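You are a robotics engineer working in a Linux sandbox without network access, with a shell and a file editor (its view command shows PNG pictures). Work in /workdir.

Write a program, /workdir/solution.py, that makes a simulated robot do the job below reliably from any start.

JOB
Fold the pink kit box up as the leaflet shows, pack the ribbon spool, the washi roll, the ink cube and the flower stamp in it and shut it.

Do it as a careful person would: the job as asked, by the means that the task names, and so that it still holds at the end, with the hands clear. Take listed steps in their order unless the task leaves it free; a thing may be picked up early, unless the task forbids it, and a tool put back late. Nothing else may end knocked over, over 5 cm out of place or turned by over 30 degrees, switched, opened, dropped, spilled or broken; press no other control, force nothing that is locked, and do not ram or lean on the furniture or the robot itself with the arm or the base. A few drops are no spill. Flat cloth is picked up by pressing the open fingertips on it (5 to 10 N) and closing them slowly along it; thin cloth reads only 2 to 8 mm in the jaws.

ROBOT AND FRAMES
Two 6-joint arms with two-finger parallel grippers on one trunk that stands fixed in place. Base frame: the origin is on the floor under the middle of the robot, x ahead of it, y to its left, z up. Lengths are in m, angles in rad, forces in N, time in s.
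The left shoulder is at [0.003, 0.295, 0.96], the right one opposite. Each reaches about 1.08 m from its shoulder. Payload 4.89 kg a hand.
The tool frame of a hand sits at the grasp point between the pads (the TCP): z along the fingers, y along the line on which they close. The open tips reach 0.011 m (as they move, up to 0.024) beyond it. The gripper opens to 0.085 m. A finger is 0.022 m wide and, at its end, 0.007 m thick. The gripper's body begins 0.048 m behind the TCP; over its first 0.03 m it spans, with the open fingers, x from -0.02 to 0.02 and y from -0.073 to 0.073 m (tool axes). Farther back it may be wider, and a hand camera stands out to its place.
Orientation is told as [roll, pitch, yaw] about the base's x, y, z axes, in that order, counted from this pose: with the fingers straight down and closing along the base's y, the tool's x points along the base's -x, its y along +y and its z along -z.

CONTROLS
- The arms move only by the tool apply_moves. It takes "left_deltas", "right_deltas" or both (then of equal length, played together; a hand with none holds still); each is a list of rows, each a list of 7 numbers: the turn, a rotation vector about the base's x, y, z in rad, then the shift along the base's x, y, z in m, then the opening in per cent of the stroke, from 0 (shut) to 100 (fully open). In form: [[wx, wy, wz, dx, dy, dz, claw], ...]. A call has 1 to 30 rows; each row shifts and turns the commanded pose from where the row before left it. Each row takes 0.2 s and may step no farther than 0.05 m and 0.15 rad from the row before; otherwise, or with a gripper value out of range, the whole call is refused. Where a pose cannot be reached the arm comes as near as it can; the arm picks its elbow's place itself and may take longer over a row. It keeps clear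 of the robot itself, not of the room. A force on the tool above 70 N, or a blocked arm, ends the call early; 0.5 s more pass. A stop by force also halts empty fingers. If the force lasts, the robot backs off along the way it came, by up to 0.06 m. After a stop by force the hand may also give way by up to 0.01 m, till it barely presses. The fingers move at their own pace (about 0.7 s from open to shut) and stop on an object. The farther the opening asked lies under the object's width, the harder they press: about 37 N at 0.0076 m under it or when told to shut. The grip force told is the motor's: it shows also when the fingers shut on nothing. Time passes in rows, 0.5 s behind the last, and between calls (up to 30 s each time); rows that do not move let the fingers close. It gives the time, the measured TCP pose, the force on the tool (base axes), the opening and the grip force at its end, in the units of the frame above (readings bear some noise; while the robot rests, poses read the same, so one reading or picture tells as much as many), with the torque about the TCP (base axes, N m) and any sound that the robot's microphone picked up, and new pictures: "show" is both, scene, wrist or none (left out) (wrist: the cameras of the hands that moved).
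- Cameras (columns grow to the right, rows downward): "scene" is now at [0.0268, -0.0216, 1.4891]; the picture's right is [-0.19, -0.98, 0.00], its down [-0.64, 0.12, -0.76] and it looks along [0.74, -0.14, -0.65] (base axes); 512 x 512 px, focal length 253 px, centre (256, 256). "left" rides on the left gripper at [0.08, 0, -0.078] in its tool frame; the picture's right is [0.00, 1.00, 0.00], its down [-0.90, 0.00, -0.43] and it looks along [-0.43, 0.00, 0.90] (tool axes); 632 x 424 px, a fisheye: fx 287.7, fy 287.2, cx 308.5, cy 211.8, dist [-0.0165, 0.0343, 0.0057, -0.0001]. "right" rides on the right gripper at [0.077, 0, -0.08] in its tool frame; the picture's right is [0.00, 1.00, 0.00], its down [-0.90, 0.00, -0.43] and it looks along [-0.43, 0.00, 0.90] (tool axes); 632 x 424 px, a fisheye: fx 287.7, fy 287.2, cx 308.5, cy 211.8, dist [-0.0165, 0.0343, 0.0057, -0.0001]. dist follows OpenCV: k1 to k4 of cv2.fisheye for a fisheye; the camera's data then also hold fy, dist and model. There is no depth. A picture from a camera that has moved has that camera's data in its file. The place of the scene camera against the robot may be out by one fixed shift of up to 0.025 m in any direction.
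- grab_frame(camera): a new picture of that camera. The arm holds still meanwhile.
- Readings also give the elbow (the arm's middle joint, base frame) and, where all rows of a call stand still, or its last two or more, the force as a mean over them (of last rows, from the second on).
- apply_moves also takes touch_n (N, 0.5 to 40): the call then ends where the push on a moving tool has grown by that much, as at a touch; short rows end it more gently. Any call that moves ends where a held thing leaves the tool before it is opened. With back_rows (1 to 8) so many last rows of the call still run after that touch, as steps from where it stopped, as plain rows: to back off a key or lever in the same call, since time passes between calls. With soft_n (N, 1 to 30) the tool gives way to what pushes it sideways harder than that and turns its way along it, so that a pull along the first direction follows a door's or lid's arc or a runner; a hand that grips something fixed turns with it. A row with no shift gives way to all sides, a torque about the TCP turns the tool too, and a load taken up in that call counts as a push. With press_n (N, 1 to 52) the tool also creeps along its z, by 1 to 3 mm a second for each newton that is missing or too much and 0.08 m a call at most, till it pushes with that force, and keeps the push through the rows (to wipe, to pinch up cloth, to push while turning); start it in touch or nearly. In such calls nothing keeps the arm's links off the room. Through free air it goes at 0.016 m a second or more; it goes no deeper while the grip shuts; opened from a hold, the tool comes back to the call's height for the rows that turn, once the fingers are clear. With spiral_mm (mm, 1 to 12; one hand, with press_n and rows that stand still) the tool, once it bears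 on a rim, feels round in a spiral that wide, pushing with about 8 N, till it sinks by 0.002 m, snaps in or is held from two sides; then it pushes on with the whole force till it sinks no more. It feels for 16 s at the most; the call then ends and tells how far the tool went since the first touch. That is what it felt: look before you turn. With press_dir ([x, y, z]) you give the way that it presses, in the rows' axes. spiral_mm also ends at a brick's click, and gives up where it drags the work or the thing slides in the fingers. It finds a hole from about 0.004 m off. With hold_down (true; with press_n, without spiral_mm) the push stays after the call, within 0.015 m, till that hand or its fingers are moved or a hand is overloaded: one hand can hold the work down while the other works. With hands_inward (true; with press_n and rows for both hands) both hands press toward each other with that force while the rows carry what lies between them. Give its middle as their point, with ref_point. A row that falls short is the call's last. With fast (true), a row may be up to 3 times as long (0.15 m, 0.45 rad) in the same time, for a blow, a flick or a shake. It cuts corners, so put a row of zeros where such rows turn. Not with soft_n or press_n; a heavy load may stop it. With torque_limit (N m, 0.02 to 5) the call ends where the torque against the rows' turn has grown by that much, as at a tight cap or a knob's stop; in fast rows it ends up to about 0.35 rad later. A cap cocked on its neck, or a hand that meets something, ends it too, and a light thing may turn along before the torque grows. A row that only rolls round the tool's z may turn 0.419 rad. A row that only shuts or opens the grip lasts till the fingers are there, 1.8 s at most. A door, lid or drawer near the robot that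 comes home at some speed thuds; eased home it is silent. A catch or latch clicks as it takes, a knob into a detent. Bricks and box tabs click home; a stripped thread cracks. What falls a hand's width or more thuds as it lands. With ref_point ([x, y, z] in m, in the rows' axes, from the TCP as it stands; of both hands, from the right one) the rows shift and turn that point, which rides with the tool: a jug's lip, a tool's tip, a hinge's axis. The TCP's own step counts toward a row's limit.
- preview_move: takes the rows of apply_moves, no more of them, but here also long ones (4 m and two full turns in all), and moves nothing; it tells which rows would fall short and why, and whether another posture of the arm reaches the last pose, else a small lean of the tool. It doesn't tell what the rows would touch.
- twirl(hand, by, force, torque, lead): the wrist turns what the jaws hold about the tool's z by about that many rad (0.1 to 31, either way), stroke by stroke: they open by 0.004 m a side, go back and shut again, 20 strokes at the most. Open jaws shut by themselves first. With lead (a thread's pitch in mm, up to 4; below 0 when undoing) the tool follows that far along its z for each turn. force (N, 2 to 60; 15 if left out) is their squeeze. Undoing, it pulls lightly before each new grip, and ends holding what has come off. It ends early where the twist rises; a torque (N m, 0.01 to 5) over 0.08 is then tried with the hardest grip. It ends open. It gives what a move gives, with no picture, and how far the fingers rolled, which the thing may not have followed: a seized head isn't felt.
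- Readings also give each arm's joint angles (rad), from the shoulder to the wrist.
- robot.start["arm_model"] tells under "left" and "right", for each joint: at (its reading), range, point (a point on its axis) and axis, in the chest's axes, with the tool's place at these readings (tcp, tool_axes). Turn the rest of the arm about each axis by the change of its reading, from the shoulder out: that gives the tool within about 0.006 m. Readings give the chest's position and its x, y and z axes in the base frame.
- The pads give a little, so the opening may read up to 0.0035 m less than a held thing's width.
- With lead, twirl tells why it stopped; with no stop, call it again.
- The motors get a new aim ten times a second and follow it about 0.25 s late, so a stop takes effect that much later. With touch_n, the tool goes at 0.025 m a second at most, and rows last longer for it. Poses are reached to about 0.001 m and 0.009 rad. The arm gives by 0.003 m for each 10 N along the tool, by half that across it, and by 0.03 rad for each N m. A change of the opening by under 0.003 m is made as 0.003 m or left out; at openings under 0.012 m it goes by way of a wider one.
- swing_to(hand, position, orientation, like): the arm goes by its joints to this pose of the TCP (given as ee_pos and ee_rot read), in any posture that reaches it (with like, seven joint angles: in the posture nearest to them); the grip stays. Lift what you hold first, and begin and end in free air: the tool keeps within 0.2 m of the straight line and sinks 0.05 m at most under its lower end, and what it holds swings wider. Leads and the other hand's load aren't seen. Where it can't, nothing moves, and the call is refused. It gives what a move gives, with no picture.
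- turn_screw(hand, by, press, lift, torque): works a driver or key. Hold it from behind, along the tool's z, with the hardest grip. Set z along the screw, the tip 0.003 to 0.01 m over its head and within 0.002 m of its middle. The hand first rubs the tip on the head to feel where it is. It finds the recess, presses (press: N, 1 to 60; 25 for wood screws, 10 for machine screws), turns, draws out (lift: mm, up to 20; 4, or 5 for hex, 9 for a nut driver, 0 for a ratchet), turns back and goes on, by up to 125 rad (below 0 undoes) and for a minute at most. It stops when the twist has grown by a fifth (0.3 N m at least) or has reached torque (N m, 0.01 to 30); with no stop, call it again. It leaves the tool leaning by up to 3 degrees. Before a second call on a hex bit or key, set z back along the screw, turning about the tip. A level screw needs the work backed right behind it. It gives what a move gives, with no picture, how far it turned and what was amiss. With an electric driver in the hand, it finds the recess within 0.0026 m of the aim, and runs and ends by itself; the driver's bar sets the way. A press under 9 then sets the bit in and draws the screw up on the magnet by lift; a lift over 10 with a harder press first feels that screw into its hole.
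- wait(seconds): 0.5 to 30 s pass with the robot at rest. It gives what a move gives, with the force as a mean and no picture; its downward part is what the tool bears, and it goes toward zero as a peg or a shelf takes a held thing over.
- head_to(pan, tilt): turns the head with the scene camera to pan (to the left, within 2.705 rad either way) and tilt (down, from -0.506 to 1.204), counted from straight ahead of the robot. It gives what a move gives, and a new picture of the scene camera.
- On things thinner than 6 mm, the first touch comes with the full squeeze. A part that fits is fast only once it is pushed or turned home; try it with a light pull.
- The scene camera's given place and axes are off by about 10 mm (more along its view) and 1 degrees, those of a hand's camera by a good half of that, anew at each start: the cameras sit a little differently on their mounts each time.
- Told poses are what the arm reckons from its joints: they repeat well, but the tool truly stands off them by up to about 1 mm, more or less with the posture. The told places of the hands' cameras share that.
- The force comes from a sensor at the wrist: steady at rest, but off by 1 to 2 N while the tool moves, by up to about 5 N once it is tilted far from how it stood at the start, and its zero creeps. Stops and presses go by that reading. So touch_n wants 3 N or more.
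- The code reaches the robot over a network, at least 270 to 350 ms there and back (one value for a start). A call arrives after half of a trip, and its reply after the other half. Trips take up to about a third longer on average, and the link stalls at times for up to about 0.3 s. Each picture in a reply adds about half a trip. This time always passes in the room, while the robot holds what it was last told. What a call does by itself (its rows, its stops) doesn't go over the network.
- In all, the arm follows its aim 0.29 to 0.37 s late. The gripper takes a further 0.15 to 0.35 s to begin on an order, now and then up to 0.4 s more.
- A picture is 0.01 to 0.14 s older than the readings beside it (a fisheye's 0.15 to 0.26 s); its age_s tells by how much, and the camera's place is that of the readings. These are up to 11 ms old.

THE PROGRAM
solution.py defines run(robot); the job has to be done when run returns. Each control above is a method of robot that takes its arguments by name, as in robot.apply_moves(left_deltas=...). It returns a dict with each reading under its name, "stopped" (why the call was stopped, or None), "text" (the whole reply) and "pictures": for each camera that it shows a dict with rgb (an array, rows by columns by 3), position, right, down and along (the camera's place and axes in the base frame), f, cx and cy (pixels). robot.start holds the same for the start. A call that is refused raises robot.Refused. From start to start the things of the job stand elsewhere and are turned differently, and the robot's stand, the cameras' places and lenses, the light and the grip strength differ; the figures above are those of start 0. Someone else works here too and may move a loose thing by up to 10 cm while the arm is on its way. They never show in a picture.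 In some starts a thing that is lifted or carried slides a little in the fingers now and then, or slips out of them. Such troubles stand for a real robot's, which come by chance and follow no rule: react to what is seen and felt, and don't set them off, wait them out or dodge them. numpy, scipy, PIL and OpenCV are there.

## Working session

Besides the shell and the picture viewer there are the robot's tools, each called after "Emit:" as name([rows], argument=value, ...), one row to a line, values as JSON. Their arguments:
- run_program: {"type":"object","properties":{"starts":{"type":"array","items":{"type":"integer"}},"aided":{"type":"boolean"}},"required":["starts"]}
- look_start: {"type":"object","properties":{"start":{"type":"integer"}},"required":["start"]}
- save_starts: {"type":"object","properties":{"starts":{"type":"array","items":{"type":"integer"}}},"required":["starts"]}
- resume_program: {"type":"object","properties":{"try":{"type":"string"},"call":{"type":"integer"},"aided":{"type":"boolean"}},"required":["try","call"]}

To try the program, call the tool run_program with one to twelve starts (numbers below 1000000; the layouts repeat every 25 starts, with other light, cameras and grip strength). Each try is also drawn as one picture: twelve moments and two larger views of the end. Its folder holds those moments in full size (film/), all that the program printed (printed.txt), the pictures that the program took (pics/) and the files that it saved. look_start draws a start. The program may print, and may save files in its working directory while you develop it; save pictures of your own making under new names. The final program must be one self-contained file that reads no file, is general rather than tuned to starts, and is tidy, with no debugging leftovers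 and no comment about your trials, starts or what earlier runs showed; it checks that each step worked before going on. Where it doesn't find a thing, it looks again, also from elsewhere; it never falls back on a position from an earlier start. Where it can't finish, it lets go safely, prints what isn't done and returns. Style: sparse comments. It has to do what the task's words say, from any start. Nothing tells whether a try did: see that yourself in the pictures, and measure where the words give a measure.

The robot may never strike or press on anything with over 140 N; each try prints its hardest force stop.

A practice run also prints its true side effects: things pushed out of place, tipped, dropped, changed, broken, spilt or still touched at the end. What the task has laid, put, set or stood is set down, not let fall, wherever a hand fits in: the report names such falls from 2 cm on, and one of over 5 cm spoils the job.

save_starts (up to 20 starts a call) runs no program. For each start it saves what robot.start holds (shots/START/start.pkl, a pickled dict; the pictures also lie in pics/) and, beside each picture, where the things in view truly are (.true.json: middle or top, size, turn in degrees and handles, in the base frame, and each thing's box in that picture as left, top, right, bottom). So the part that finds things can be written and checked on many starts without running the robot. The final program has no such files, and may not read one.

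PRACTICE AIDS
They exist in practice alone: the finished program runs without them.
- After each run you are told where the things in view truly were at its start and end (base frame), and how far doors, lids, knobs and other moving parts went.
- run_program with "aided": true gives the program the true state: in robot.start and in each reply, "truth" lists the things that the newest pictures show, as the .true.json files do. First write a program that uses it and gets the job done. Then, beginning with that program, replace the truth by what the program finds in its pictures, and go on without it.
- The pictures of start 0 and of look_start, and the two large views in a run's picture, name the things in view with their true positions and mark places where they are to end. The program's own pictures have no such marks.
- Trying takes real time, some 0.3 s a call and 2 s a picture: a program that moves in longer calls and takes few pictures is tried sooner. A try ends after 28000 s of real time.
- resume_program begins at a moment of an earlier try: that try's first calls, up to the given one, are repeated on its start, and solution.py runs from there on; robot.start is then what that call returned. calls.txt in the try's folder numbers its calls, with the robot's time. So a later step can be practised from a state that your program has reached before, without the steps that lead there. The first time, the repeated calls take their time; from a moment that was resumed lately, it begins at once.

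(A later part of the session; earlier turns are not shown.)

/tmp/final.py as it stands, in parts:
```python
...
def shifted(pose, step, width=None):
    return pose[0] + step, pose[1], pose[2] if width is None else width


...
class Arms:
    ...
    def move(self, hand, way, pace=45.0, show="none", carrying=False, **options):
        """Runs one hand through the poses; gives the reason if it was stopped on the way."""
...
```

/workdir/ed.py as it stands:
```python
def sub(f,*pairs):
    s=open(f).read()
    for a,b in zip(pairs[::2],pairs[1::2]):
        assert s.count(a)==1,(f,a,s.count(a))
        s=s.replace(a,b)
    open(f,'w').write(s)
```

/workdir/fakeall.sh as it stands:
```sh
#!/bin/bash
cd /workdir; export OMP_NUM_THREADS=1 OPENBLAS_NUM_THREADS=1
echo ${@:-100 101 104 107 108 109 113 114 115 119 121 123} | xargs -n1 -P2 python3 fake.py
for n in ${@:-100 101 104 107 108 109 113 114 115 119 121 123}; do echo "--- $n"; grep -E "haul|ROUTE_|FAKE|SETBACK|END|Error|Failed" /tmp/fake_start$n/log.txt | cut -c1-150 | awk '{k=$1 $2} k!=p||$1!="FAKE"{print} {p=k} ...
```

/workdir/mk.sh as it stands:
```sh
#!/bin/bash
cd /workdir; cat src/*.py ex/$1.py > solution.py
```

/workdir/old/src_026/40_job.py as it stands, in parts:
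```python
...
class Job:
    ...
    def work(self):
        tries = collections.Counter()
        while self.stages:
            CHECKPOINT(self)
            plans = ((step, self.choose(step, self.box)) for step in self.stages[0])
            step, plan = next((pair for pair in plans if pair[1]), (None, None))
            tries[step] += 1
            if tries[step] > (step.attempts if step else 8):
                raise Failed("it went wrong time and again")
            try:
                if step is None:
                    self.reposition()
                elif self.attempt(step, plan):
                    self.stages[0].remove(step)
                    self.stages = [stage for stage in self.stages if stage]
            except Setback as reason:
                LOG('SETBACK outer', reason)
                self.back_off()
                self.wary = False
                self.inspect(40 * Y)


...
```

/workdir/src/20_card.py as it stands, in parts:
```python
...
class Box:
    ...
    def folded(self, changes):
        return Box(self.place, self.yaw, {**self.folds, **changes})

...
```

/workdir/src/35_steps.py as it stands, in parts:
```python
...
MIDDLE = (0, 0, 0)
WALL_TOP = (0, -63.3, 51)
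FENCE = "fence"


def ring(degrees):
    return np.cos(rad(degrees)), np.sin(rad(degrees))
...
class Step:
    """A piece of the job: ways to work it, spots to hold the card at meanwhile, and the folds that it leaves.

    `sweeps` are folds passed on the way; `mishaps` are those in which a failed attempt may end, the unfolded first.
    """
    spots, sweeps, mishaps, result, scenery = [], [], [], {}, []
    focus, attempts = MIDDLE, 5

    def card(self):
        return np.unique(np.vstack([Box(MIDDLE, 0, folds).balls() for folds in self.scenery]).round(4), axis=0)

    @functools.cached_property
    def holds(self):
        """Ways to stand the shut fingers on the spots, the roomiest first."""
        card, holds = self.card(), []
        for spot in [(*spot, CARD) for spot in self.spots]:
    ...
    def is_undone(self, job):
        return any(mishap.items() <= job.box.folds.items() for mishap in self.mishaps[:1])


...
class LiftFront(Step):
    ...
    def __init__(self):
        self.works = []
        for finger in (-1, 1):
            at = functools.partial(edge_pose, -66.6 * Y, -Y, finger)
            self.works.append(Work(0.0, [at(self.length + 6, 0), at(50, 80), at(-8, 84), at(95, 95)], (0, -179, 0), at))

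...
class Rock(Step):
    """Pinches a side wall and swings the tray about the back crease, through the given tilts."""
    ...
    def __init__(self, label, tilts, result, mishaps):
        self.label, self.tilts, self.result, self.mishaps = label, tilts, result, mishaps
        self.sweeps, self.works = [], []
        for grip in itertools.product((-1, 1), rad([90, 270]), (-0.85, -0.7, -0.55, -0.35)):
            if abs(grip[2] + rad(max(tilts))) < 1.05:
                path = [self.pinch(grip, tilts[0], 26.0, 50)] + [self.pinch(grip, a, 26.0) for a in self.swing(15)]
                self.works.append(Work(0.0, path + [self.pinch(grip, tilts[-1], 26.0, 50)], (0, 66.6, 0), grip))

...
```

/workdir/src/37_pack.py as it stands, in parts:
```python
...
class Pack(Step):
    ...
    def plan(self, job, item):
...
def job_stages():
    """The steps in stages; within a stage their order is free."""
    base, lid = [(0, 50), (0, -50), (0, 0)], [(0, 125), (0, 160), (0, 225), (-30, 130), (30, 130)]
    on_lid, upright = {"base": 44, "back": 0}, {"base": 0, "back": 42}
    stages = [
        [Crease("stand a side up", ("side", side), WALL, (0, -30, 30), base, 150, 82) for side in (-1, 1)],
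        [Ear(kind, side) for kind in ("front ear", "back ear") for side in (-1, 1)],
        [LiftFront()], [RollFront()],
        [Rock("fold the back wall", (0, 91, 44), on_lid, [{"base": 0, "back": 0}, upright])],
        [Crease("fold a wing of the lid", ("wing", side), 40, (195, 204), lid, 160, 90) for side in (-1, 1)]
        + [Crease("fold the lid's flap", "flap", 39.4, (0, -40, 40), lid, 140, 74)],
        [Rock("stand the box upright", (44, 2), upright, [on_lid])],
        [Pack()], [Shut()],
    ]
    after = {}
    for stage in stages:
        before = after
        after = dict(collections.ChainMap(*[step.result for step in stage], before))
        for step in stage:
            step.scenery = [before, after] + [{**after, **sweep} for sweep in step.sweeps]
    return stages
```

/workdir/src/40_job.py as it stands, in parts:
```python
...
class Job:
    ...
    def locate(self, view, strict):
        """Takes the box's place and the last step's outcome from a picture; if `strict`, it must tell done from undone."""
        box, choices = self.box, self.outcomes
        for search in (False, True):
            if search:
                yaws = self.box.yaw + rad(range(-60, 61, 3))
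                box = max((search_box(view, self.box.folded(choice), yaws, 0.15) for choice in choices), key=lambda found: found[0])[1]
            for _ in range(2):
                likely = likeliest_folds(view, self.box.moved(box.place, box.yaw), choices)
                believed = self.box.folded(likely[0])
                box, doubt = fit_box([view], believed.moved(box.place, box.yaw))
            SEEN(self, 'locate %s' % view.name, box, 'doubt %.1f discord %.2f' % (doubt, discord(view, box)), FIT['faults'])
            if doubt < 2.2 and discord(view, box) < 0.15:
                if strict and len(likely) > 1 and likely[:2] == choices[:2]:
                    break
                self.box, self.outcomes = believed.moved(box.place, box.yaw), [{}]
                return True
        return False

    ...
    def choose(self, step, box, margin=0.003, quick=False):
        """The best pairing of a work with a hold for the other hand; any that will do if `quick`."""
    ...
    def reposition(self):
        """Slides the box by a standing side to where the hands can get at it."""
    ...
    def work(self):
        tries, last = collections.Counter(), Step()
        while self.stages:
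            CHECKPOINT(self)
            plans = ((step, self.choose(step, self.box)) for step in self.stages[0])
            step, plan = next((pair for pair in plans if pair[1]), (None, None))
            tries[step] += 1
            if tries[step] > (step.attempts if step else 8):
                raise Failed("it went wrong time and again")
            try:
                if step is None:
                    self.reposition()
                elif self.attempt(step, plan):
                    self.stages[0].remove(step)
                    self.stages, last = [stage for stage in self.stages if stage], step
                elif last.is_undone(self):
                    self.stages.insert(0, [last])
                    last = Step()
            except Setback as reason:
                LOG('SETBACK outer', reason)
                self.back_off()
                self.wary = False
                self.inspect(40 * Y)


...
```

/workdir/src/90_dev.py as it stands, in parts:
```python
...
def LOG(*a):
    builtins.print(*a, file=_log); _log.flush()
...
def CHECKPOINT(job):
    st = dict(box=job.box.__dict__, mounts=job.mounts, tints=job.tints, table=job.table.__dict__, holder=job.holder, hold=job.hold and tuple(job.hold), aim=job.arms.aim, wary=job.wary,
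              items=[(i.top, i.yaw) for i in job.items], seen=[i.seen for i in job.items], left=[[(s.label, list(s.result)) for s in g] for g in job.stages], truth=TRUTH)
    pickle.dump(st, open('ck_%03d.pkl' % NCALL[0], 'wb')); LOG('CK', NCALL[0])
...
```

```bash
cd /workdir; cat > /tmp/e.py <<'E'
from ed import sub
sub('src/37_pack.py','''    base, lid = [(0, 50), (0, -50), (0, 0)], [(0, 125), (0, 160), (0, 225), (-30, 130), (30, 130)]
    on_lid, upright = {"base": 44, "back": 0}, {"base": 0, "back": 42}
''','''    base, lid = [(0, 50), (0, -50), (0, 0)], [(0, 122), (-30, 135), (30, 135), (-30, 150), (30, 150)]
''','''(0, 91, 44), on_lid, [{"base": 0, "back": 0}, upright])]''','''(0, 91, 44), ON_LID, [{"base": 0}, UPRIGHT])]''',
'''(44, 2), upright, [on_lid])''','''(44, 2), UPRIGHT, [ON_LID])''',
'''    after = {}
    for stage in stages:
        before = after
        after = dict(collections.ChainMap(*[step.result for step in stage], before))
        for step in stage:
            step.scenery = [before, after] + [{**after, **sweep} for sweep in step.sweeps]
''','''    after = {}
    for earlier, stage in itertools.pairwise([[Step()]] + stages):
        before = after
        after = dict(collections.ChainMap(*[step.result for step in stage], before))
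        for step in stage:
            step.follows = earlier[-1]
            step.scenery = [before, after] + [{**after, **sweep} for sweep in step.sweeps]
''')
sub('src/35_steps.py','''FENCE = "fence"
''','''FENCE = "fence"
# Once its back crease is made, the open box rests either on its lid or on its base.
ON_LID, UPRIGHT = {"base": 44, "back": 0}, {"base": 0, "back": 42}
''','''    focus, attempts = MIDDLE, 5
''','''    focus, attempts, follows = MIDDLE, 5, None
''','''        self.sweeps, self.works = [], []
        for grip''','''        self.works = []
        for grip''')
sub('src/40_job.py','''        box, choices = self.box, self.outcomes
''','''        box, choices = self.box, self.outcomes + ([UPRIGHT] if self.box.folds.get("base") else [])
''','''        tries, last = collections.Counter(), Step()
        while self.stages:
            CHECKPOINT(self)
''','''        tries = collections.Counter()
        while self.stages:
            CHECKPOINT(self)
            earlier = self.stages[0][0].follows
            if earlier.is_undone(self):
                self.stages.insert(0, [earlier])
''','''                    self.stages, last = [stage for stage in self.stages if stage], step
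                elif last.is_undone(self):
                    self.stages.insert(0, [last])
                    last = Step()
''','''                    self.stages = [stage for stage in self.stages if stage]
''')
E
PYTHONPATH=. python3 /tmp/e.py; ./mk.sh dbg; python3 -V; time ./fakeall.sh;  for n in 100 101 104 107 108 109 113 114 115 119 121 123; do echo $n $(grep -h "^==.*\(wing\|lid's\|back wall\|upright\)" /tmp/fake_start$n/log.txt | grep -o "\(left\|right\) [-0-9.]*"); done
```

```text
Python 3.13.15
--- 100
haul 1 0.04 0.04 588 goals 2 trials 10 of 10 ('left', array([ 0.743, -0.001,  0.74 ]), -12, 28)
END t750 calls 0 cpu 35 left 0 | 
--- 101
haul 7 0.008 0.052 713 goals 7 trials 9 of 9 ('left', array([0.696, 0.002, 0.74 ]), -155, -73)
END t719 calls 0 cpu 34 left 0 | 
--- 104
haul 7 0.01 0.052 584 goals 14 trials 10 of 10 ('left', array([0.69 , 0.257, 0.74 ]), 20, 73)
END t685 calls 0 cpu 38 left 0 | 
--- 107
haul 1 0.031 0.031 430 goals 81 trials 5 of 9 ('left', array([0.532, 0.421, 0.74 ]), -110, -133)
haul 1 0.056 0.056 853 goals 41 trials 4 of 4 ('left', array([0.638, 0.315, 0.74 ]), 33, 143)
END t708 calls 0 cpu 55 left 0 | 
--- 108
haul 7 0.011 0.046 295 goals 1 trials 14 of 14 ('left', array([0.694, 0.009, 0.74 ]), -156, 13)
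END t695 calls 0 cpu 33 left 0 | 
--- 109
END t660 calls 0 cpu 20 left 0 | 
--- 113
haul 1 0.026 0.026 740 goals 3 trials 10 of 10 ('left', array([0.724, 0.015, 0.74 ]), -155, -19)
END t698 calls 0 cpu 34 left 0 | 
--- 114
haul 7 0.003 0.046 405 goals 1 trials 14 of 14 ('left', array([0.744, 0.056, 0.74 ]), -13, -16)
END t689 calls 0 cpu 33 left 0 | 
--- 115
haul 7 0.012 0.055 701 goals 1 trials 9 of 9 ('right', array([0.735, 0.003, 0.74 ]), 0, -107)
END t758 calls 0 cpu 34 left 0 | 
--- 119
haul 1 0.067 0.067 891 goals 1 trials 4 of 4 ('left', array([ 0.723, -0.004,  0.74 ]), -1, 27)
END t700 calls 0 cpu 27 left 0 | 
--- 121
haul 7 0.004 0.044 423 goals 1 trials 10 of 10 ('left', array([ 0.675, -0.007,  0.74 ]), -25, 35)
END t706 calls 0 cpu 34 left 0 | 
--- 123
haul 1 0.044 0.044 703 goals 1 trials 14 of 14 ('left', array([ 0.745, -0.012,  0.74 ]), -13, -43)
END t713 calls 0 cpu 30 left 0 | 
100 left 0.02 left 0.0045 left 0.0061 left 0.0045 right left 0.02
101 right 0.02 right 0.0045 right 0.0061 right 0.0091 right left 0.02
104 left 0.02 left 0.0028 left 0.0061 left 0.0079 right left 0.02
107 left 0.02 left 0.003 left 0.008 left 0.0061 right left 0.02
108 right 0.02 right 0.0045 right 0.0061 right 0.0091 right left 0.02
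109 right 0.0101 left 0.0061 left 0.0061 left 0.0079 right right 0.02
113 right 0.02 right 0.0042 right 0.0045 right 0.0063 right left 0.02
114 left 0.02 left 0.003 left 0.0051 left 0.0079 right left 0.02
115 left 0.02 left 0.0045 left 0.0061 left 0.0079 right left 0.02
119 left 0.02 left 0.003 left 0.002 left 0.0061 right left 0.02
121 left 0.02 left 0.0061 left 0.0045 left 0.0085 right right 0.02
123 left 0.02 left 0.0045 left 0.0061 left 0.0079 right left 0.02
real	3m27.508s
user	6m44.706s
sys	0m3.384s
```

```bash
cd /workdir; cat > ex/h2.py <<'E'
_att=Job.attempt; _rock=Rock.perform; _once=[]
def _flip(job):
    st=[s for g in job.stages for s in g if isinstance(s,Rock) and s.result==UPRIGHT][0]
    keep=job.box; job.box=keep.folded(ON_LID); plan=job.choose(st,job.box); LOG('TEST flip')
    _rock(st,job,plan.hand,plan.work.data); job.box=keep
    job.arms.move(plan.hand,[shifted(job.arms.aim[plan.hand],0.1*Z)])
def rock(self,job,hand,grip):
    _rock(self,job,hand,grip)
    if START==412 and not _once: _once.append(1); _flip(job)
Rock.perform=rock
def att(self,step,plan):
    r=_att(self,step,plan)
    if isinstance(step,Rock) and not _once:
        _once.append(1)
        if START==437: _flip(self)
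        if START==410: LOG('TEST haul'); self.reposition()
    return r
Job.attempt=att
REP0=REP
def REP(job,hand,tag,pic=False): REP0(job,hand,tag,pic and (tag.startswith('tilt 9') or tag in('let go','hauled')))
E
./mk.sh h2
```

```text
(no output)
```

Emit:
run_program(starts=[400,401,404,407,408,409,410,412,415,419,421,437], aided=true)

```text
start 400: the program ran to its end; ended at 1000 s after 365 calls; force stops 0; side effects: none; picture: runs/034_start400/film.png
truly, at the start (base frame, m): pink kit box middle [0.78, -0.091, 0.741], turned -40.0 degrees; ribbon spool middle [0.92, -0.47, 0.754], turned -133.0 degrees; pink kit box inside top [0.781, -0.09, 0.743], turned -40.0 degrees; washi roll middle [0.866, -0.523, 0.752], turned -133.0 degrees; ink cube middle [0.86, -0.409, 0.754], turned -138.0 degrees; flower stamp middle [0.807, -0.46, 0.754], turned -138.0 degrees; pink kit box left front ear middle [0.64, -0.095, 0.741], turned to -0.0 degrees (shut 90.0, open 0.0); pink kit box left side middle [0.698, -0.024, 0.741], turned to -0.0 degrees (shut 90.0, open 0.0); pink kit box inner wall middle [0.687, -0.203, 0.741], turned to 0.0 degrees (shut 90.0, open 0.0); pink kit box wall top middle [0.705, -0.182, 0.741], turned to -0.0 degrees (shut 90.0, open 0.0); pink kit box front wall middle [0.722, -0.161, 0.741], turned to -0.0 degrees (shut 90.0, open 0.0); pink kit box left back ear middle [0.756, 0.045, 0.741], turned to 0.0 degrees (shut 90.0, open 0.0); door middle [0.05, -0.722, 0.999], turned to 0.0 degrees (shut 0.0, open 100.0)
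truly, at the end (base frame, m): pink kit box inside top [0.738, -0.005, 0.743], turned -11.0 degrees; pink kit box wall top middle [0.725, -0.069, 0.79], turned to 89.5 degrees (shut 90.0, open 0.0); pink kit box front wall middle [0.724, -0.072, 0.766], turned to 89.4 degrees (shut 90.0, open 0.0); pink kit box left lid wing middle [0.663, 0.012, 0.772], turned to 91.8 degrees (shut 90.0, open 0.0); pink kit box left side middle [0.657, 0.009, 0.766], turned to 89.9 degrees (shut 90.0, open 0.0); pink kit box inner wall middle [0.726, -0.065, 0.766], turned to 89.6 degrees (shut 90.0, open 0.0); pink kit box lid flap middle [0.726, -0.061, 0.771], turned to 87.2 degrees (shut 90.0, open 0.0); pink kit box back wall middle [0.751, 0.06, 0.766], turned to 87.3 degrees (shut 90.0, open 0.0); pink kit box lid middle [0.739, 0.0, 0.79], turned to 92.4 degrees (shut 90.0, open 0.0)
truly, parts that move: pink kit box left front ear turns from 90 (shut) to 0 (open) degrees: -0 at the start, -12.3 to 147 on the way, 89.6 at the end; pink kit box left side turns from 90 (shut) to 0 (open) degrees: -0 at the start, -0 to 140.4 on the way, 89.9 at the end; pink kit box inner wall turns from 90 (shut) to 0 (open) degrees: 0 at the start, 0 to 108.7 on the way, 89.6 at the end; pink kit box wall top turns from 90 (shut) to 0 (open) degrees: -0 at the start, -0.4 to 98.3 on the way, 89.5 at the end; pink kit box front wall turns from 90 (shut) to 0 (open) degrees: -0 at the start, -2 to 91.3 on the way, 89.4 at the end; pink kit box left back ear turns from 90 (shut) to 0 (open) degrees: 0 at the start, -12.3 to 148.7 on the way, 89.4 at the end; door turns from 0 (shut) to 100 (open) degrees: 0 at the start, 0 to 0 on the way, 0 at the end; pink kit box right front ear turns from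 90 (shut) to 0 (open) degrees: -0 at the start, -6.5 to 148.5 on the way, 89.6 at the end

start 401: the program ran to its end; ended at 908 s after 323 calls; force stops 0; side effects: none; picture: runs/034_start401/film.png
truly, at the start (base frame, m): pink kit box middle [0.742, -0.148, 0.742], turned -82.0 degrees; ribbon spool middle [0.8, -0.561, 0.754], turned -162.0 degrees; pink kit box inside top [0.744, -0.148, 0.743], turned -82.0 degrees; washi roll middle [0.726, -0.581, 0.752], turned -162.0 degrees; ink cube middle [0.777, -0.478, 0.754], turned -167.0 degrees; flower stamp middle [0.706, -0.498, 0.754], turned -167.0 degrees; pink kit box left front ear middle [0.636, -0.056, 0.742], turned to -0.0 degrees (shut 90.0, open 0.0); pink kit box left side middle [0.728, -0.043, 0.742], turned to 0.0 degrees (shut 90.0, open 0.0); pink kit box inner wall middle [0.598, -0.168, 0.742], turned to 0.0 degrees (shut 90.0, open 0.0); pink kit box wall top middle [0.625, -0.164, 0.742], turned to 0.0 degrees (shut 90.0, open 0.0); pink kit box front wall middle [0.652, -0.16, 0.742], turned to -0.0 degrees (shut 90.0, open 0.0); pink kit box left back ear middle [0.817, -0.031, 0.741], turned to 0.0 degrees (shut 90.0, open 0.0); pink kit box right front ear middle [0.665, -0.265, 0.742], turned to -0.0 degrees (shut 90.0, open 0.0); goods tray middle [0.752, -0.53, 0.746], turned -165.0 degrees; pink kit box back wall middle [0.832, -0.136, 0.742], turned to 0.2 degrees (shut 90.0, open 0.0); pink kit box right side middle [0.756, -0.253, 0.742], turned to -0.0 degrees (shut 90.0, open 0.0)
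truly, at the end (base frame, m): pink kit box middle [0.699, 0.008, 0.741], turned -168.0 degrees; pink kit box right back ear middle [0.659, -0.065, 0.766], turned to 89.4 degrees (shut 90.0, open 0.0); pink kit box wall top middle [0.686, 0.07, 0.79], turned to 89.8 degrees (shut 90.0, open 0.0); pink kit box front wall middle [0.686, 0.074, 0.766], turned to 89.4 degrees (shut 90.0, open 0.0); pink kit box inner wall middle [0.687, 0.067, 0.766], turned to 89.4 degrees (shut 90.0, open 0.0); pink kit box lid flap middle [0.688, 0.062, 0.77], turned to 87.0 degrees (shut 90.0, open 0.0); pink kit box right lid wing middle [0.625, -0.012, 0.772], turned to 88.8 degrees (shut 90.0, open 0.0); pink kit box right side middle [0.62, -0.009, 0.766], turned to 89.5 degrees (shut 90.0, open 0.0); pink kit box back wall middle [0.713, -0.058, 0.766], turned to 87.3 degrees (shut 90.0, open 0.0); pink kit box lid middle [0.701, 0.001, 0.789], turned to 92.6 degrees (shut 90.0, open 0.0); pink kit box left back ear middle [0.766, -0.043, 0.766], turned to 89.4 degrees (shut 90.0, open 0.0); pink kit box left lid wing middle [0.776, 0.02, 0.772], turned to 90.4 degrees (shut 90.0, open 0.0); goods tray middle [0.751, -0.529, 0.746], turned -165.0 degrees; pink kit box left side middle [0.779, 0.025, 0.766], turned to 89.8 degrees (shut 90.0, open 0.0)
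truly, parts that move: pink kit box left front ear turns from 90 (shut) to 0 (open) degrees: -0 at the start, -9.5 to 151 on the way, 89.6 at the end; pink kit box left side turns from 90 (shut) to 0 (open) degrees: 0 at the start, 0 to 139.1 on the way, 89.8 at the end; pink kit box inner wall turns from 90 (shut) to 0 (open) degrees: 0 at the start, 0 to 108 on the way, 89.4 at the end; pink kit box wall top turns from 90 (shut) to 0 (open) degrees: 0 at the start, -0.4 to 98 on the way, 89.8 at the end; pink kit box front wall turns from 90 (shut) to 0 (open) degrees: -0 at the start, -2.8 to 91.6 on the way, 89.4 at the end; pink kit box left back ear turns from 90 (shut) to 0 (open) degrees: 0 at the start, -9.5 to 148.7 on the way, 89.4 at the end; pink kit box right front ear turns from 90 (shut) to 0 (open) degrees: -0 at the start, -9.1 to 151.6 on the way, 89.6 at the end; pink kit box back wall turns from 90 (shut) to 0 (open) degrees: 0.2 at the start, -6 to 90.5 on the way, 87.3 at the end

start 404: the program ran to its end; ended at 890 s after 316 calls; force stops 0; side effects: none; picture: runs/034_start404/film.png
truly, at the start (base frame, m): pink kit box middle [0.754, 0.279, 0.742], turned -53.0 degrees; ribbon spool middle [0.984, 0.021, 0.754], turned -150.0 degrees; pink kit box inside top [0.756, 0.28, 0.743], turned -53.0 degrees; washi roll middle [0.916, -0.013, 0.752], turned -150.0 degrees; ink cube middle [0.945, 0.098, 0.754], turned -156.0 degrees; flower stamp middle [0.879, 0.064, 0.754], turned -156.0 degrees; pink kit box left front ear middle [0.617, 0.307, 0.742], turned to -0.0 degrees (shut 90.0, open 0.0); pink kit box left side middle [0.69, 0.363, 0.742], turned to -0.0 degrees (shut 90.0, open 0.0); pink kit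 box inner wall middle [0.639, 0.191, 0.742], turned to 0.0 degrees (shut 90.0, open 0.0); pink kit box wall top middle [0.66, 0.207, 0.742], turned to -0.0 degrees (shut 90.0, open 0.0); pink kit box front wall middle [0.682, 0.224, 0.742], turned to -0.0 degrees (shut 90.0, open 0.0); pink kit box left back ear middle [0.762, 0.417, 0.742], turned to 0.0 degrees (shut 90.0, open 0.0); pink kit box right front ear middle [0.745, 0.139, 0.742], turned to -0.0 degrees (shut 90.0, open 0.0); pink kit box back wall middle [0.826, 0.334, 0.742], turned to 0.1 degrees (shut 90.0, open 0.0); pink kit box right side middle [0.818, 0.195, 0.742], turned to 0.0 degrees (shut 90.0, open 0.0); pink kit box left lid wing middle [0.839, 0.463, 0.742], turned to -0.0 degrees (shut 90.0, open 0.0)
truly, at the end (base frame, m): pink kit box inside top [0.694, 0.251, 0.743], turned 21.0 degrees; pink kit box back wall middle [0.67, 0.312, 0.766], turned to 87.3 degrees (shut 90.0, open 0.0); muslin middle [0.529, 0.743, 0.76], its own corners [[0.459, 0.688, 0.746], [0.498, 0.685, 0.741], [0.627, 0.756, 0.742], [0.483, 0.805, 0.741]], 25% lying open; pink kit box lid middle [0.692, 0.256, 0.79], turned to 92.4 degrees (shut 90.0, open 0.0); pink kit box left lid wing middle [0.621, 0.225, 0.772], turned to 90.4 degrees (shut 90.0, open 0.0); pink kit box left side middle [0.618, 0.219, 0.766], turned to 89.9 degrees (shut 90.0, open 0.0); pink kit box right lid wing middle [0.765, 0.281, 0.772], turned to 87.7 degrees (shut 90.0, open 0.0); pink kit box right side middle [0.77, 0.279, 0.766], turned to 89.5 degrees (shut 90.0, open 0.0); leaflet middle [0.683, 0.849, 0.873], turned -45.0 degrees; pink kit box wall top middle [0.717, 0.19, 0.79], turned to 88.9 degrees (shut 90.0, open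 0.0); pink kit box lid flap middle [0.714, 0.197, 0.77], turned to 87.2 degrees (shut 90.0, open 0.0); pink kit box inner wall middle [0.716, 0.193, 0.766], turned to 90.3 degrees (shut 90.0, open 0.0); pink kit box front wall middle [0.718, 0.187, 0.766], turned to 89.4 degrees (shut 90.0, open 0.0)
truly, parts that move: pink kit box left front ear turns from 90 (shut) to 0 (open) degrees: -0 at the start, -14.6 to 148 on the way, 89.6 at the end; pink kit box left side turns from 90 (shut) to 0 (open) degrees: -0 at the start, -0 to 141.5 on the way, 89.9 at the end; pink kit box inner wall turns from 90 (shut) to 0 (open) degrees: 0 at the start, 0 to 109.2 on the way, 90.3 at the end; pink kit box wall top turns from 90 (shut) to 0 (open) degrees: -0 at the start, -0 to 97.3 on the way, 88.9 at the end; pink kit box front wall turns from 90 (shut) to 0 (open) degrees: -0 at the start, -0.2 to 93.4 on the way, 89.4 at the end; pink kit box left back ear turns from 90 (shut) to 0 (open) degrees: 0 at the start, -14.6 to 147.3 on the way, 89.4 at the end; pink kit box right front ear turns from 90 (shut) to 0 (open) degrees: -0 at the start, -10.6 to 151.8 on the way, 89.6 at the end; pink kit box back wall turns from 90 (shut) to 0 (open) degrees: 0.1 at the start, -7.7 to 90.5 on the way, 87.3 at the end

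start 407: the program ran to its end; ended at 871 s after 318 calls; force stops 0; side effects: none; picture: runs/034_start407/film.png
truly, at the start (base frame, m): pink kit box middle [0.639, 0.4, 0.741], turned 23.0 degrees; ribbon spool middle [0.925, 0.182, 0.754], turned -136.0 degrees; pink kit box inside top [0.638, 0.402, 0.743], turned 23.0 degrees; washi roll middle [0.868, 0.132, 0.752], turned -136.0 degrees; ink cube middle [0.867, 0.246, 0.754], turned -141.0 degrees; flower stamp middle [0.812, 0.197, 0.754], turned -141.0 degrees; pink kit box left lid wing middle [0.483, 0.53, 0.741], turned to 0.0 degrees (shut 90.0, open 0.0); pink kit box left back ear middle [0.507, 0.443, 0.741], turned to 0.0 degrees (shut 90.0, open 0.0); pink kit box lid middle [0.571, 0.563, 0.741], turned to -0.0 degrees (shut 90.0, open 0.0); pink kit box back wall middle [0.604, 0.484, 0.741], turned to -0.0 degrees (shut 90.0, open 0.0); pink kit box lid flap middle [0.54, 0.638, 0.741], turned to 0.0 degrees (shut 90.0, open 0.0); pink kit box left side middle [0.541, 0.36, 0.741], turned to -0.0 degrees (shut 90.0, open 0.0); pink kit box right lid wing middle [0.658, 0.602, 0.741], turned to 0.0 degrees (shut 90.0, open 0.0); pink kit box right back ear middle [0.702, 0.524, 0.741], turned to 0.0 degrees (shut 90.0, open 0.0); pink kit box left front ear middle [0.577, 0.275, 0.741], turned to -0.0 degrees (shut 90.0, open 0.0); pink kit box right side middle [0.736, 0.441, 0.741], turned to -0.0 degrees (shut 90.0, open 0.0)
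truly, at the end (base frame, m): pink kit box inside top [0.657, 0.292, 0.743], turned 34.0 degrees; pink kit box back wall middle [0.62, 0.346, 0.766], turned to 87.4 degrees (shut 90.0, open 0.0); muslin middle [0.458, 0.814, 0.76], its own corners [[0.389, 0.759, 0.746], [0.427, 0.756, 0.741], [0.556, 0.827, 0.742], [0.412, 0.876, 0.741]], 25% lying open; pink kit box lid middle [0.654, 0.296, 0.789], turned to 92.9 degrees (shut 90.0, open 0.0); pink kit box right lid wing middle [0.719, 0.337, 0.771], turned to 91.5 degrees (shut 90.0, open 0.0); pink kit box right side middle [0.726, 0.336, 0.766], turned to 89.5 degrees (shut 90.0, open 0.0); pink kit box left lid wing middle [0.592, 0.251, 0.771], turned to 91.6 degrees (shut 90.0, open 0.0); pink kit box left side middle [0.591, 0.245, 0.766], turned to 89.9 degrees (shut 90.0, open 0.0); door middle [0.546, -0.546, 0.999], turned to 0.0 degrees (shut 0.0, open 100.0); leaflet middle [0.621, 0.932, 0.873], turned -45.0 degrees; pink kit box wall top middle [0.694, 0.238, 0.789], turned to 92.8 degrees (shut 90.0, open 0.0); pink kit box lid flap middle [0.689, 0.244, 0.769], turned to 86.7 degrees (shut 90.0, open 0.0); pink kit box inner wall middle [0.692, 0.241, 0.765], turned to 86.3 degrees (shut 90.0, open 0.0); pink kit box front wall middle [0.695, 0.235, 0.766], turned to 89.4 degrees (shut 90.0, open 0.0); pink baby t-shirt middle [0.886, 0.657, 0.77], its own corners (two of the hem, then the upper outer ends) [[0.869, 0.589, 0.742], [0.883, 0.633, 0.741], [0.975, 0.676, 0.744], [0.791, 0.691, 0.741]], the middle of its top edge [0.907, 0.741, 0.749], 24% lying open
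truly, parts that move: pink kit box left lid wing turns from 90 (shut) to 0 (open) degrees: 0 at the start, 0 to 155.3 on the way, 91.6 at the end; pink kit box left back ear turns from 90 (shut) to 0 (open) degrees: 0 at the start, -13 to 145.9 on the way, 89.4 at the end; pink kit box lid turns from 90 (shut) to 0 (open) degrees: -0 at the start, -0.1 to 92.9 on the way, 92.9 at the end; pink kit box back wall turns from 90 (shut) to 0 (open) degrees: -0 at the start, -0.6 to 90.5 on the way, 87.4 at the end; pink kit box lid flap turns from 90 (shut) to 0 (open) degrees: 0 at the start, 0 to 131.7 on the way, 86.7 at the end; pink kit box left side turns from 90 (shut) to 0 (open) degrees: -0 at the start, -0 to 140.8 on the way, 89.9 at the end; pink kit box right lid wing turns from 90 (shut) to 0 (open) degrees: 0 at the start, 0 to 154.9 on the way, 91.5 at the end; pink kit box right back ear turns from 90 (shut) to 0 (open) degrees: 0 at the start, -11.6 to 147.8 on the way, 89.4 at the end

start 408: the program ran to its end; ended at 895 s after 321 calls; force stops 0; side effects: none; picture: runs/034_start408/film.png
truly, at the start (base frame, m): pink kit box middle [0.832, -0.053, 0.741], turned -168.0 degrees; ribbon spool middle [0.89, -0.495, 0.754], turned 177.0 degrees; pink kit box inside top [0.832, -0.055, 0.743], turned -168.0 degrees; washi roll middle [0.814, -0.487, 0.752], turned 177.0 degrees; ink cube middle [0.899, -0.409, 0.754], turned 171.0 degrees; flower stamp middle [0.826, -0.402, 0.754], turned 171.0 degrees; pink kit box right front ear middle [0.709, 0.015, 0.741], turned to -0.0 degrees (shut 90.0, open 0.0); pink kit box right side middle [0.728, -0.075, 0.741], turned to -0.0 degrees (shut 90.0, open 0.0); pink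 kit box inner wall middle [0.801, 0.089, 0.741], turned to 0.0 degrees (shut 90.0, open 0.0); pink kit box wall top middle [0.807, 0.062, 0.741], turned to -0.0 degrees (shut 90.0, open 0.0); pink kit box front wall middle [0.813, 0.036, 0.741], turned to -0.0 degrees (shut 90.0, open 0.0); pink kit box right back ear middle [0.748, -0.163, 0.741], turned to 0.0 degrees (shut 90.0, open 0.0)
truly, at the end (base frame, m): pink kit box middle [0.671, 0.008, 0.741], turned -154.0 degrees; pink kit box wall top middle [0.643, 0.066, 0.789], turned to 91.1 degrees (shut 90.0, open 0.0); pink kit box right back ear middle [0.649, -0.073, 0.766], turned to 89.4 degrees (shut 90.0, open 0.0); pink kit box front wall middle [0.641, 0.069, 0.766], turned to 89.4 degrees (shut 90.0, open 0.0); pink kit box right lid wing middle [0.603, -0.029, 0.772], turned to 90.9 degrees (shut 90.0, open 0.0); pink kit box inner wall middle [0.645, 0.062, 0.766], turned to 88.0 degrees (shut 90.0, open 0.0); pink kit box right side middle [0.597, -0.027, 0.766], turned to 89.5 degrees (shut 90.0, open 0.0); pink kit box lid flap middle [0.647, 0.058, 0.77], turned to 87.1 degrees (shut 90.0, open 0.0); pink kit box back wall middle [0.7, -0.052, 0.766], turned to 87.3 degrees (shut 90.0, open 0.0); pink kit box lid middle [0.674, 0.002, 0.79], turned to 92.5 degrees (shut 90.0, open 0.0); pink kit box left lid wing middle [0.741, 0.038, 0.772], turned to 91.5 degrees (shut 90.0, open 0.0); pink kit box left side middle [0.744, 0.044, 0.766], turned to 90.1 degrees (shut 90.0, open 0.0); pink kit box left back ear middle [0.747, -0.025, 0.765], turned to 89.4 degrees (shut 90.0, open 0.0)
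truly, parts that move: pink kit box right front ear turns from 90 (shut) to 0 (open) degrees: -0 at the start, -6.8 to 149.1 on the way, 89.6 at the end; pink kit box right side turns from 90 (shut) to 0 (open) degrees: -0 at the start, -0 to 137.8 on the way, 89.5 at the end; pink kit box inner wall turns from 90 (shut) to 0 (open) degrees: 0 at the start, -1.6 to 107.1 on the way, 88 at the end; pink kit box wall top turns from 90 (shut) to 0 (open) degrees: -0 at the start, -0 to 98.1 on the way, 91.1 at the end; pink kit box front wall turns from 90 (shut) to 0 (open) degrees: -0 at the start, -0.1 to 93.2 on the way, 89.4 at the end; pink kit box right back ear turns from 90 (shut) to 0 (open) degrees: 0 at the start, -6.8 to 147.6 on the way, 89.4 at the end; pink kit box right lid wing turns from 90 (shut) to 0 (open) degrees: 0 at the start, 0 to 153.8 on the way, 90.9 at the end; pink kit box lid turns from 90 (shut) to 0 (open) degrees: -0 at the start, -0.2 to 92.6 on the way, 92.5 at the end

start 409: the program ran to its end; ended at 904 s after 326 calls; force stops 0; side effects: none; picture: runs/034_start409/film.png
truly, at the start (base frame, m): pink kit box middle [0.721, -0.096, 0.741], turned -16.0 degrees; ribbon spool middle [0.916, -0.493, 0.754], turned 177.0 degrees; pink kit box inside top [0.721, -0.095, 0.743], turned -16.0 degrees; washi roll middle [0.841, -0.486, 0.752], turned 177.0 degrees; ink cube middle [0.925, -0.407, 0.754], turned 172.0 degrees; flower stamp middle [0.851, -0.4, 0.754], turned 172.0 degrees; pink kit box left back ear middle [0.643, 0.019, 0.741], turned to 0.0 degrees (shut 90.0, open 0.0); pink kit box left lid wing middle [0.677, 0.102, 0.741], turned to 0.0 degrees (shut 90.0, open 0.0); pink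 kit box left side middle [0.619, -0.068, 0.741], turned to -0.0 degrees (shut 90.0, open 0.0); pink kit box back wall middle [0.745, -0.009, 0.741], turned to -0.0 degrees (shut 90.0, open 0.0); pink kit box lid middle [0.768, 0.074, 0.741], turned to -0.0 degrees (shut 90.0, open 0.0); pink kit box left front ear middle [0.594, -0.157, 0.741], turned to -0.0 degrees (shut 90.0, open 0.0); pink kit box lid flap middle [0.79, 0.152, 0.741], turned to 0.0 degrees (shut 90.0, open 0.0); pink kit box front wall middle [0.697, -0.184, 0.741], turned to -0.0 degrees (shut 90.0, open 0.0); pink kit box right lid wing middle [0.86, 0.051, 0.741], turned to 0.0 degrees (shut 90.0, open 0.0); pink kit box right back ear middle [0.847, -0.038, 0.741], turned to 0.0 degrees (shut 90.0, open 0.0)
truly, at the end (base frame, m): pink kit box inside top [0.724, -0.101, 0.743], turned -17.0 degrees; pink kit box wall top middle [0.705, -0.164, 0.789], turned to 90.8 degrees (shut 90.0, open 0.0); pink kit box front wall middle [0.704, -0.167, 0.766], turned to 89.4 degrees (shut 90.0, open 0.0); pink kit box lid flap middle [0.707, -0.156, 0.771], turned to 87.5 degrees (shut 90.0, open 0.0); pink kit box inner wall middle [0.706, -0.16, 0.766], turned to 88.4 degrees (shut 90.0, open 0.0); pink kit box left side middle [0.646, -0.079, 0.766], turned to 89.5 degrees (shut 90.0, open 0.0); pink kit box left lid wing middle [0.652, -0.076, 0.772], turned to 91.1 degrees (shut 90.0, open 0.0); pink kit box lid middle [0.726, -0.096, 0.79], turned to 92.0 degrees (shut 90.0, open 0.0); pink kit box right lid wing middle [0.799, -0.122, 0.772], turned to 89.0 degrees (shut 90.0, open 0.0); pink kit box right side middle [0.802, -0.127, 0.766], turned to 89.5 degrees (shut 90.0, open 0.0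); pink kit box back wall middle [0.744, -0.038, 0.766], turned to 87.3 degrees (shut 90.0, open 0.0); goods tray middle [0.883, -0.446, 0.746], turned 174.0 degrees
truly, parts that move: pink kit box left back ear turns from 90 (shut) to 0 (open) degrees: 0 at the start, -8.6 to 146.8 on the way, 89.4 at the end; pink kit box left lid wing turns from 90 (shut) to 0 (open) degrees: 0 at the start, 0 to 154.1 on the way, 91.1 at the end; pink kit box left side turns from 90 (shut) to 0 (open) degrees: -0 at the start, -0 to 138.7 on the way, 89.5 at the end; pink kit box back wall turns from 90 (shut) to 0 (open) degrees: -0 at the start, -0.1 to 90.5 on the way, 87.3 at the end; pink kit box lid turns from 90 (shut) to 0 (open) degrees: -0 at the start, -0.1 to 92.6 on the way, 92 at the end; pink kit box left front ear turns from 90 (shut) to 0 (open) degrees: -0 at the start, -8.6 to 149.8 on the way, 89.6 at the end; pink kit box lid flap turns from 90 (shut) to 0 (open) degrees: 0 at the start, 0 to 135.4 on the way, 87.5 at the end; pink kit box front wall turns from 90 (shut) to 0 (open) degrees: -0 at the start, -7.7 to 91.6 on the way, 89.4 at the end

start 410: the program ran to its end; ended at 913 s after 311 calls; force stops 0; side effects: none; picture: runs/034_start410/film.png
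truly, at the start (base frame, m): pink kit box middle [0.774, -0.039, 0.741], turned 6.0 degrees; ribbon spool middle [0.708, -0.409, 0.754], turned 121.0 degrees; pink kit box inside top [0.774, -0.038, 0.743], turned 6.0 degrees; washi roll middle [0.672, -0.342, 0.752], turned 121.0 degrees; ink cube middle [0.784, -0.368, 0.754], turned 116.0 degrees; flower stamp middle [0.749, -0.303, 0.754], turned 116.0 degrees; pink kit box left back ear middle [0.66, 0.04, 0.741], turned to 0.0 degrees (shut 90.0, open 0.0); pink kit box left side middle [0.669, -0.05, 0.741], turned to -0.0 degrees (shut 90.0, open 0.0); pink kit box left lid wing middle [0.662, 0.129, 0.741], turned to 0.0 degrees (shut 90.0, open 0.0); pink kit box left front ear middle [0.678, -0.142, 0.741], turned to -0.0 degrees (shut 90.0, open 0.0); pink kit box back wall middle [0.765, 0.051, 0.741], turned to -0.0 degrees (shut 90.0, open 0.0); pink kit box lid middle [0.757, 0.136, 0.741], turned to -0.0 degrees (shut 90.0, open 0.0); pink kit box front wall middle [0.783, -0.13, 0.741], turned to -0.0 degrees (shut 90.0, open 0.0); pink kit box wall top middle [0.786, -0.157, 0.741], turned to -0.0 degrees (shut 90.0, open 0.0); goods tray middle [0.728, -0.355, 0.746], turned 118.0 degrees; pink kit box lid flap middle [0.749, 0.216, 0.741], turned to 0.0 degrees (shut 90.0, open 0.0)
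truly, at the end (base frame, m): pink kit box inside top [0.672, -0.007, 0.743], turned -25.0 degrees; pink kit box wall top middle [0.645, -0.066, 0.789], turned to 90.8 degrees (shut 90.0, open 0.0); pink kit box front wall middle [0.644, -0.069, 0.766], turned to 89.4 degrees (shut 90.0, open 0.0); pink kit box left lid wing middle [0.604, 0.027, 0.772], turned to 91.6 degrees (shut 90.0, open 0.0); pink kit box inner wall middle [0.647, -0.063, 0.766], turned to 88.4 degrees (shut 90.0, open 0.0); pink kit box lid flap middle [0.649, -0.059, 0.77], turned to 86.9 degrees (shut 90.0, open 0.0); pink kit box left side middle [0.597, 0.026, 0.766], turned to 89.9 degrees (shut 90.0, open 0.0); goods tray middle [0.731, -0.355, 0.746], turned 119.0 degrees; pink kit box back wall middle [0.7, 0.053, 0.766], turned to 87.4 degrees (shut 90.0, open 0.0); pink kit box lid middle [0.675, -0.002, 0.789], turned to 92.6 degrees (shut 90.0, open 0.0); pink kit box right side middle [0.746, -0.042, 0.766], turned to 89.5 degrees (shut 90.0, open 0.0)
truly, parts that move: pink kit box left back ear turns from 90 (shut) to 0 (open) degrees: 0 at the start, -7.8 to 151.4 on the way, 89.4 at the end; pink kit box left side turns from 90 (shut) to 0 (open) degrees: -0 at the start, -0 to 138.3 on the way, 89.9 at the end; pink kit box left lid wing turns from 90 (shut) to 0 (open) degrees: 0 at the start, 0 to 155.1 on the way, 91.6 at the end; pink kit box left front ear turns from 90 (shut) to 0 (open) degrees: -0 at the start, -7.8 to 148.7 on the way, 89.6 at the end; pink kit box back wall turns from 90 (shut) to 0 (open) degrees: -0 at the start, -0.8 to 90.5 on the way, 87.4 at the end; pink kit box lid turns from 90 (shut) to 0 (open) degrees: -0 at the start, -0.2 to 92.6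 on the way, 92.6 at the end; pink kit box front wall turns from 90 (shut) to 0 (open) degrees: -0 at the start, -8.8 to 91.6 on the way, 89.4 at the end; pink kit box wall top turns from 90 (shut) to 0 (open) degrees: -0 at the start, -0.4 to 97.9 on the way, 90.8 at the end

start 412: the program ran to its end; ended at 876 s after 320 calls; force stops 0; side effects: none; picture: runs/034_start412/film.png
truly, at the start (base frame, m): pink kit box middle [0.76, -0.028, 0.741], turned -8.0 degrees; ribbon spool middle [0.84, -0.351, 0.754], turned -171.0 degrees; pink kit box inside top [0.76, -0.027, 0.743], turned -8.0 degrees; washi roll middle [0.764, -0.359, 0.752], turned -171.0 degrees; ink cube middle [0.83, -0.266, 0.754], turned -176.0 degrees; flower stamp middle [0.757, -0.274, 0.754], turned -176.0 degrees; pink kit box left back ear middle [0.668, 0.075, 0.741], turned to 0.0 degrees (shut 90.0, open 0.0); pink kit box left lid wing middle [0.69, 0.162, 0.741], turned to 0.0 degrees (shut 90.0, open 0.0); pink kit box left side middle [0.655, -0.014, 0.741], turned to -0.0 degrees (shut 90.0, open 0.0); pink kit box back wall middle [0.772, 0.062, 0.741], turned to -0.0 degrees (shut 90.0, open 0.0); pink kit box left front ear middle [0.643, -0.106, 0.741], turned to -0.0 degrees (shut 90.0, open 0.0); pink kit box lid middle [0.784, 0.146, 0.741], turned to -0.0 degrees (shut 90.0, open 0.0); pink kit box lid flap middle [0.795, 0.226, 0.741], turned to 0.0 degrees (shut 90.0, open 0.0); pink kit box front wall middle [0.748, -0.118, 0.741], turned to -0.0 degrees (shut 90.0, open 0.0); pink kit box wall top middle [0.744, -0.146, 0.741], turned to -0.0 degrees (shut 90.0, open 0.0); pink kit box right lid wing middle [0.878, 0.136, 0.741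], turned to 0.0 degrees (shut 90.0, open 0.0)
truly, at the end (base frame, m): pink kit box middle [0.734, -0.006, 0.741], turned -1.0 degrees; pink kit box inside top [0.734, -0.005, 0.743], turned -1.0 degrees; pink kit box wall top middle [0.733, -0.07, 0.79], turned to 90.0 degrees (shut 90.0, open 0.0); goods tray middle [0.797, -0.313, 0.746], turned -174.0 degrees; pink kit box front wall middle [0.733, -0.073, 0.766], turned to 89.4 degrees (shut 90.0, open 0.0); pink kit box left side middle [0.652, -0.005, 0.766], turned to 89.9 degrees (shut 90.0, open 0.0); pink kit box inner wall middle [0.733, -0.066, 0.766], turned to 89.2 degrees (shut 90.0, open 0.0); pink kit box lid flap middle [0.733, -0.061, 0.77], turned to 87.2 degrees (shut 90.0, open 0.0); pink kit box left lid wing middle [0.658, -0.001, 0.772], turned to 91.9 degrees (shut 90.0, open 0.0); pink kit box back wall middle [0.735, 0.061, 0.766], turned to 87.4 degrees (shut 90.0, open 0.0); pink kit box lid middle [0.734, 0.001, 0.79], turned to 92.4 degrees (shut 90.0, open 0.0)
truly, parts that move: pink kit box left back ear turns from 90 (shut) to 0 (open) degrees: 0 at the start, -7.6 to 147.3 on the way, 89.4 at the end; pink kit box left lid wing turns from 90 (shut) to 0 (open) degrees: 0 at the start, 0 to 155.7 on the way, 91.9 at the end; pink kit box left side turns from 90 (shut) to 0 (open) degrees: -0 at the start, -0 to 138.1 on the way, 89.9 at the end; pink kit box back wall turns from 90 (shut) to 0 (open) degrees: -0 at the start, -1 to 90.5 on the way, 87.4 at the end; pink kit box left front ear turns from 90 (shut) to 0 (open) degrees: -0 at the start, -7.6 to 148.7 on the way, 89.6 at the end; pink kit box lid turns from 90 (shut) to 0 (open) degrees: -0 at the start, -0.2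 to 92.6 on the way, 92.4 at the end; pink kit box lid flap turns from 90 (shut) to 0 (open) degrees: 0 at the start, 0 to 132.9 on the way, 87.2 at the end; pink kit box front wall turns from 90 (shut) to 0 (open) degrees: -0 at the start, -1.5 to 91.3 on the way, 89.4 at the end

start 415: the program ran to its end; ended at 969 s after 337 calls; force stops 0; side effects: none; picture: runs/034_start415/film.png
truly, at the start (base frame, m): pink kit box middle [0.816, -0.147, 0.741], turned 107.0 degrees; ribbon spool middle [0.863, -0.494, 0.754], turned -179.0 degrees; pink kit box inside top [0.815, -0.147, 0.743], turned 107.0 degrees; washi roll middle [0.787, -0.491, 0.752], turned -179.0 degrees; ink cube middle [0.866, -0.408, 0.754], turned 176.0 degrees; flower stamp middle [0.792, -0.405, 0.754], turned 176.0 degrees; pink kit box right lid wing middle [0.617, -0.107, 0.741], turned to 0.0 degrees (shut 90.0, open 0.0); pink kit box lid flap middle [0.57, -0.22, 0.741], turned to -0.0 degrees (shut 90.0, open 0.0); pink kit box right back ear middle [0.7, -0.071, 0.741], turned to 0.0 degrees (shut 90.0, open 0.0); pink kit box lid middle [0.647, -0.197, 0.741], turned to -0.0 degrees (shut 90.0, open 0.0); pink kit box left lid wing middle [0.672, -0.289, 0.741], turned to 0.0 degrees (shut 90.0, open 0.0); pink kit box back wall middle [0.729, -0.172, 0.741], turned to -0.0 degrees (shut 90.0, open 0.0); pink kit box right side middle [0.786, -0.045, 0.741], turned to -0.0 degrees (shut 90.0, open 0.0); pink kit box left back ear middle [0.76, -0.273, 0.741], turned to 0.0 degrees (shut 90.0, open 0.0); goods tray middle [0.826, -0.45, 0.746], turned 178.0 degrees
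truly, at the end (base frame, m): pink kit box middle [0.697, 0.004, 0.741], turned -168.0 degrees; pink kit box right back ear middle [0.657, -0.069, 0.766], turned to 89.4 degrees (shut 90.0, open 0.0); pink kit box wall top middle [0.683, 0.066, 0.79], turned to 89.8 degrees (shut 90.0, open 0.0); pink kit box front wall middle [0.683, 0.07, 0.766], turned to 89.4 degrees (shut 90.0, open 0.0); pink kit box right lid wing middle [0.623, -0.016, 0.772], turned to 89.8 degrees (shut 90.0, open 0.0); pink kit box inner wall middle [0.684, 0.063, 0.766], turned to 89.3 degrees (shut 90.0, open 0.0); pink kit box lid flap middle [0.685, 0.058, 0.77], turned to 87.1 degrees (shut 90.0, open 0.0); pink kit box right side middle [0.617, -0.013, 0.766], turned to 89.5 degrees (shut 90.0, open 0.0); pink kit box back wall middle [0.712, -0.062, 0.766], turned to 87.4 degrees (shut 90.0, open 0.0); pink kit box lid middle [0.699, -0.003, 0.79], turned to 92.5 degrees (shut 90.0, open 0.0); pink kit box left back ear middle [0.764, -0.046, 0.766], turned to 89.4 degrees (shut 90.0, open 0.0); pink kit box left lid wing middle [0.773, 0.017, 0.772], turned to 91.4 degrees (shut 90.0, open 0.0); pink kit box left side middle [0.777, 0.022, 0.766], turned to 89.7 degrees (shut 90.0, open 0.0); goods tray middle [0.826, -0.449, 0.746], turned 178.0 degrees
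truly, parts that move: pink kit box right lid wing turns from 90 (shut) to 0 (open) degrees: 0 at the start, 0 to 152 on the way, 89.8 at the end; pink kit box lid flap turns from 90 (shut) to 0 (open) degrees: -0 at the start, -0 to 131.9 on the way, 87.1 at the end; pink kit box right back ear turns from 90 (shut) to 0 (open) degrees: 0 at the start, -3.7 to 149 on the way, 89.4 at the end; pink kit box lid turns from 90 (shut) to 0 (open) degrees: -0 at the start, -0.2 to 92.7 on the way, 92.5 at the end; pink kit box left lid wing turns from 90 (shut) to 0 (open) degrees: 0 at the start, 0 to 154.9 on the way, 91.4 at the end; pink kit box back wall turns from 90 (shut) to 0 (open) degrees: -0 at the start, -1.9 to 90.5 on the way, 87.4 at the end; pink kit box right side turns from 90 (shut) to 0 (open) degrees: -0 at the start, -0 to 136.3 on the way, 89.5 at the end; pink kit box left back ear turns from 90 (shut) to 0 (open) degrees: 0 at the start, -4.3 to 146.3 on the way, 89.4 at the end

start 419: the program ran to its end; ended at 579 s after 221 calls; force stops 0; side effects: none; picture: runs/034_start419/film.png
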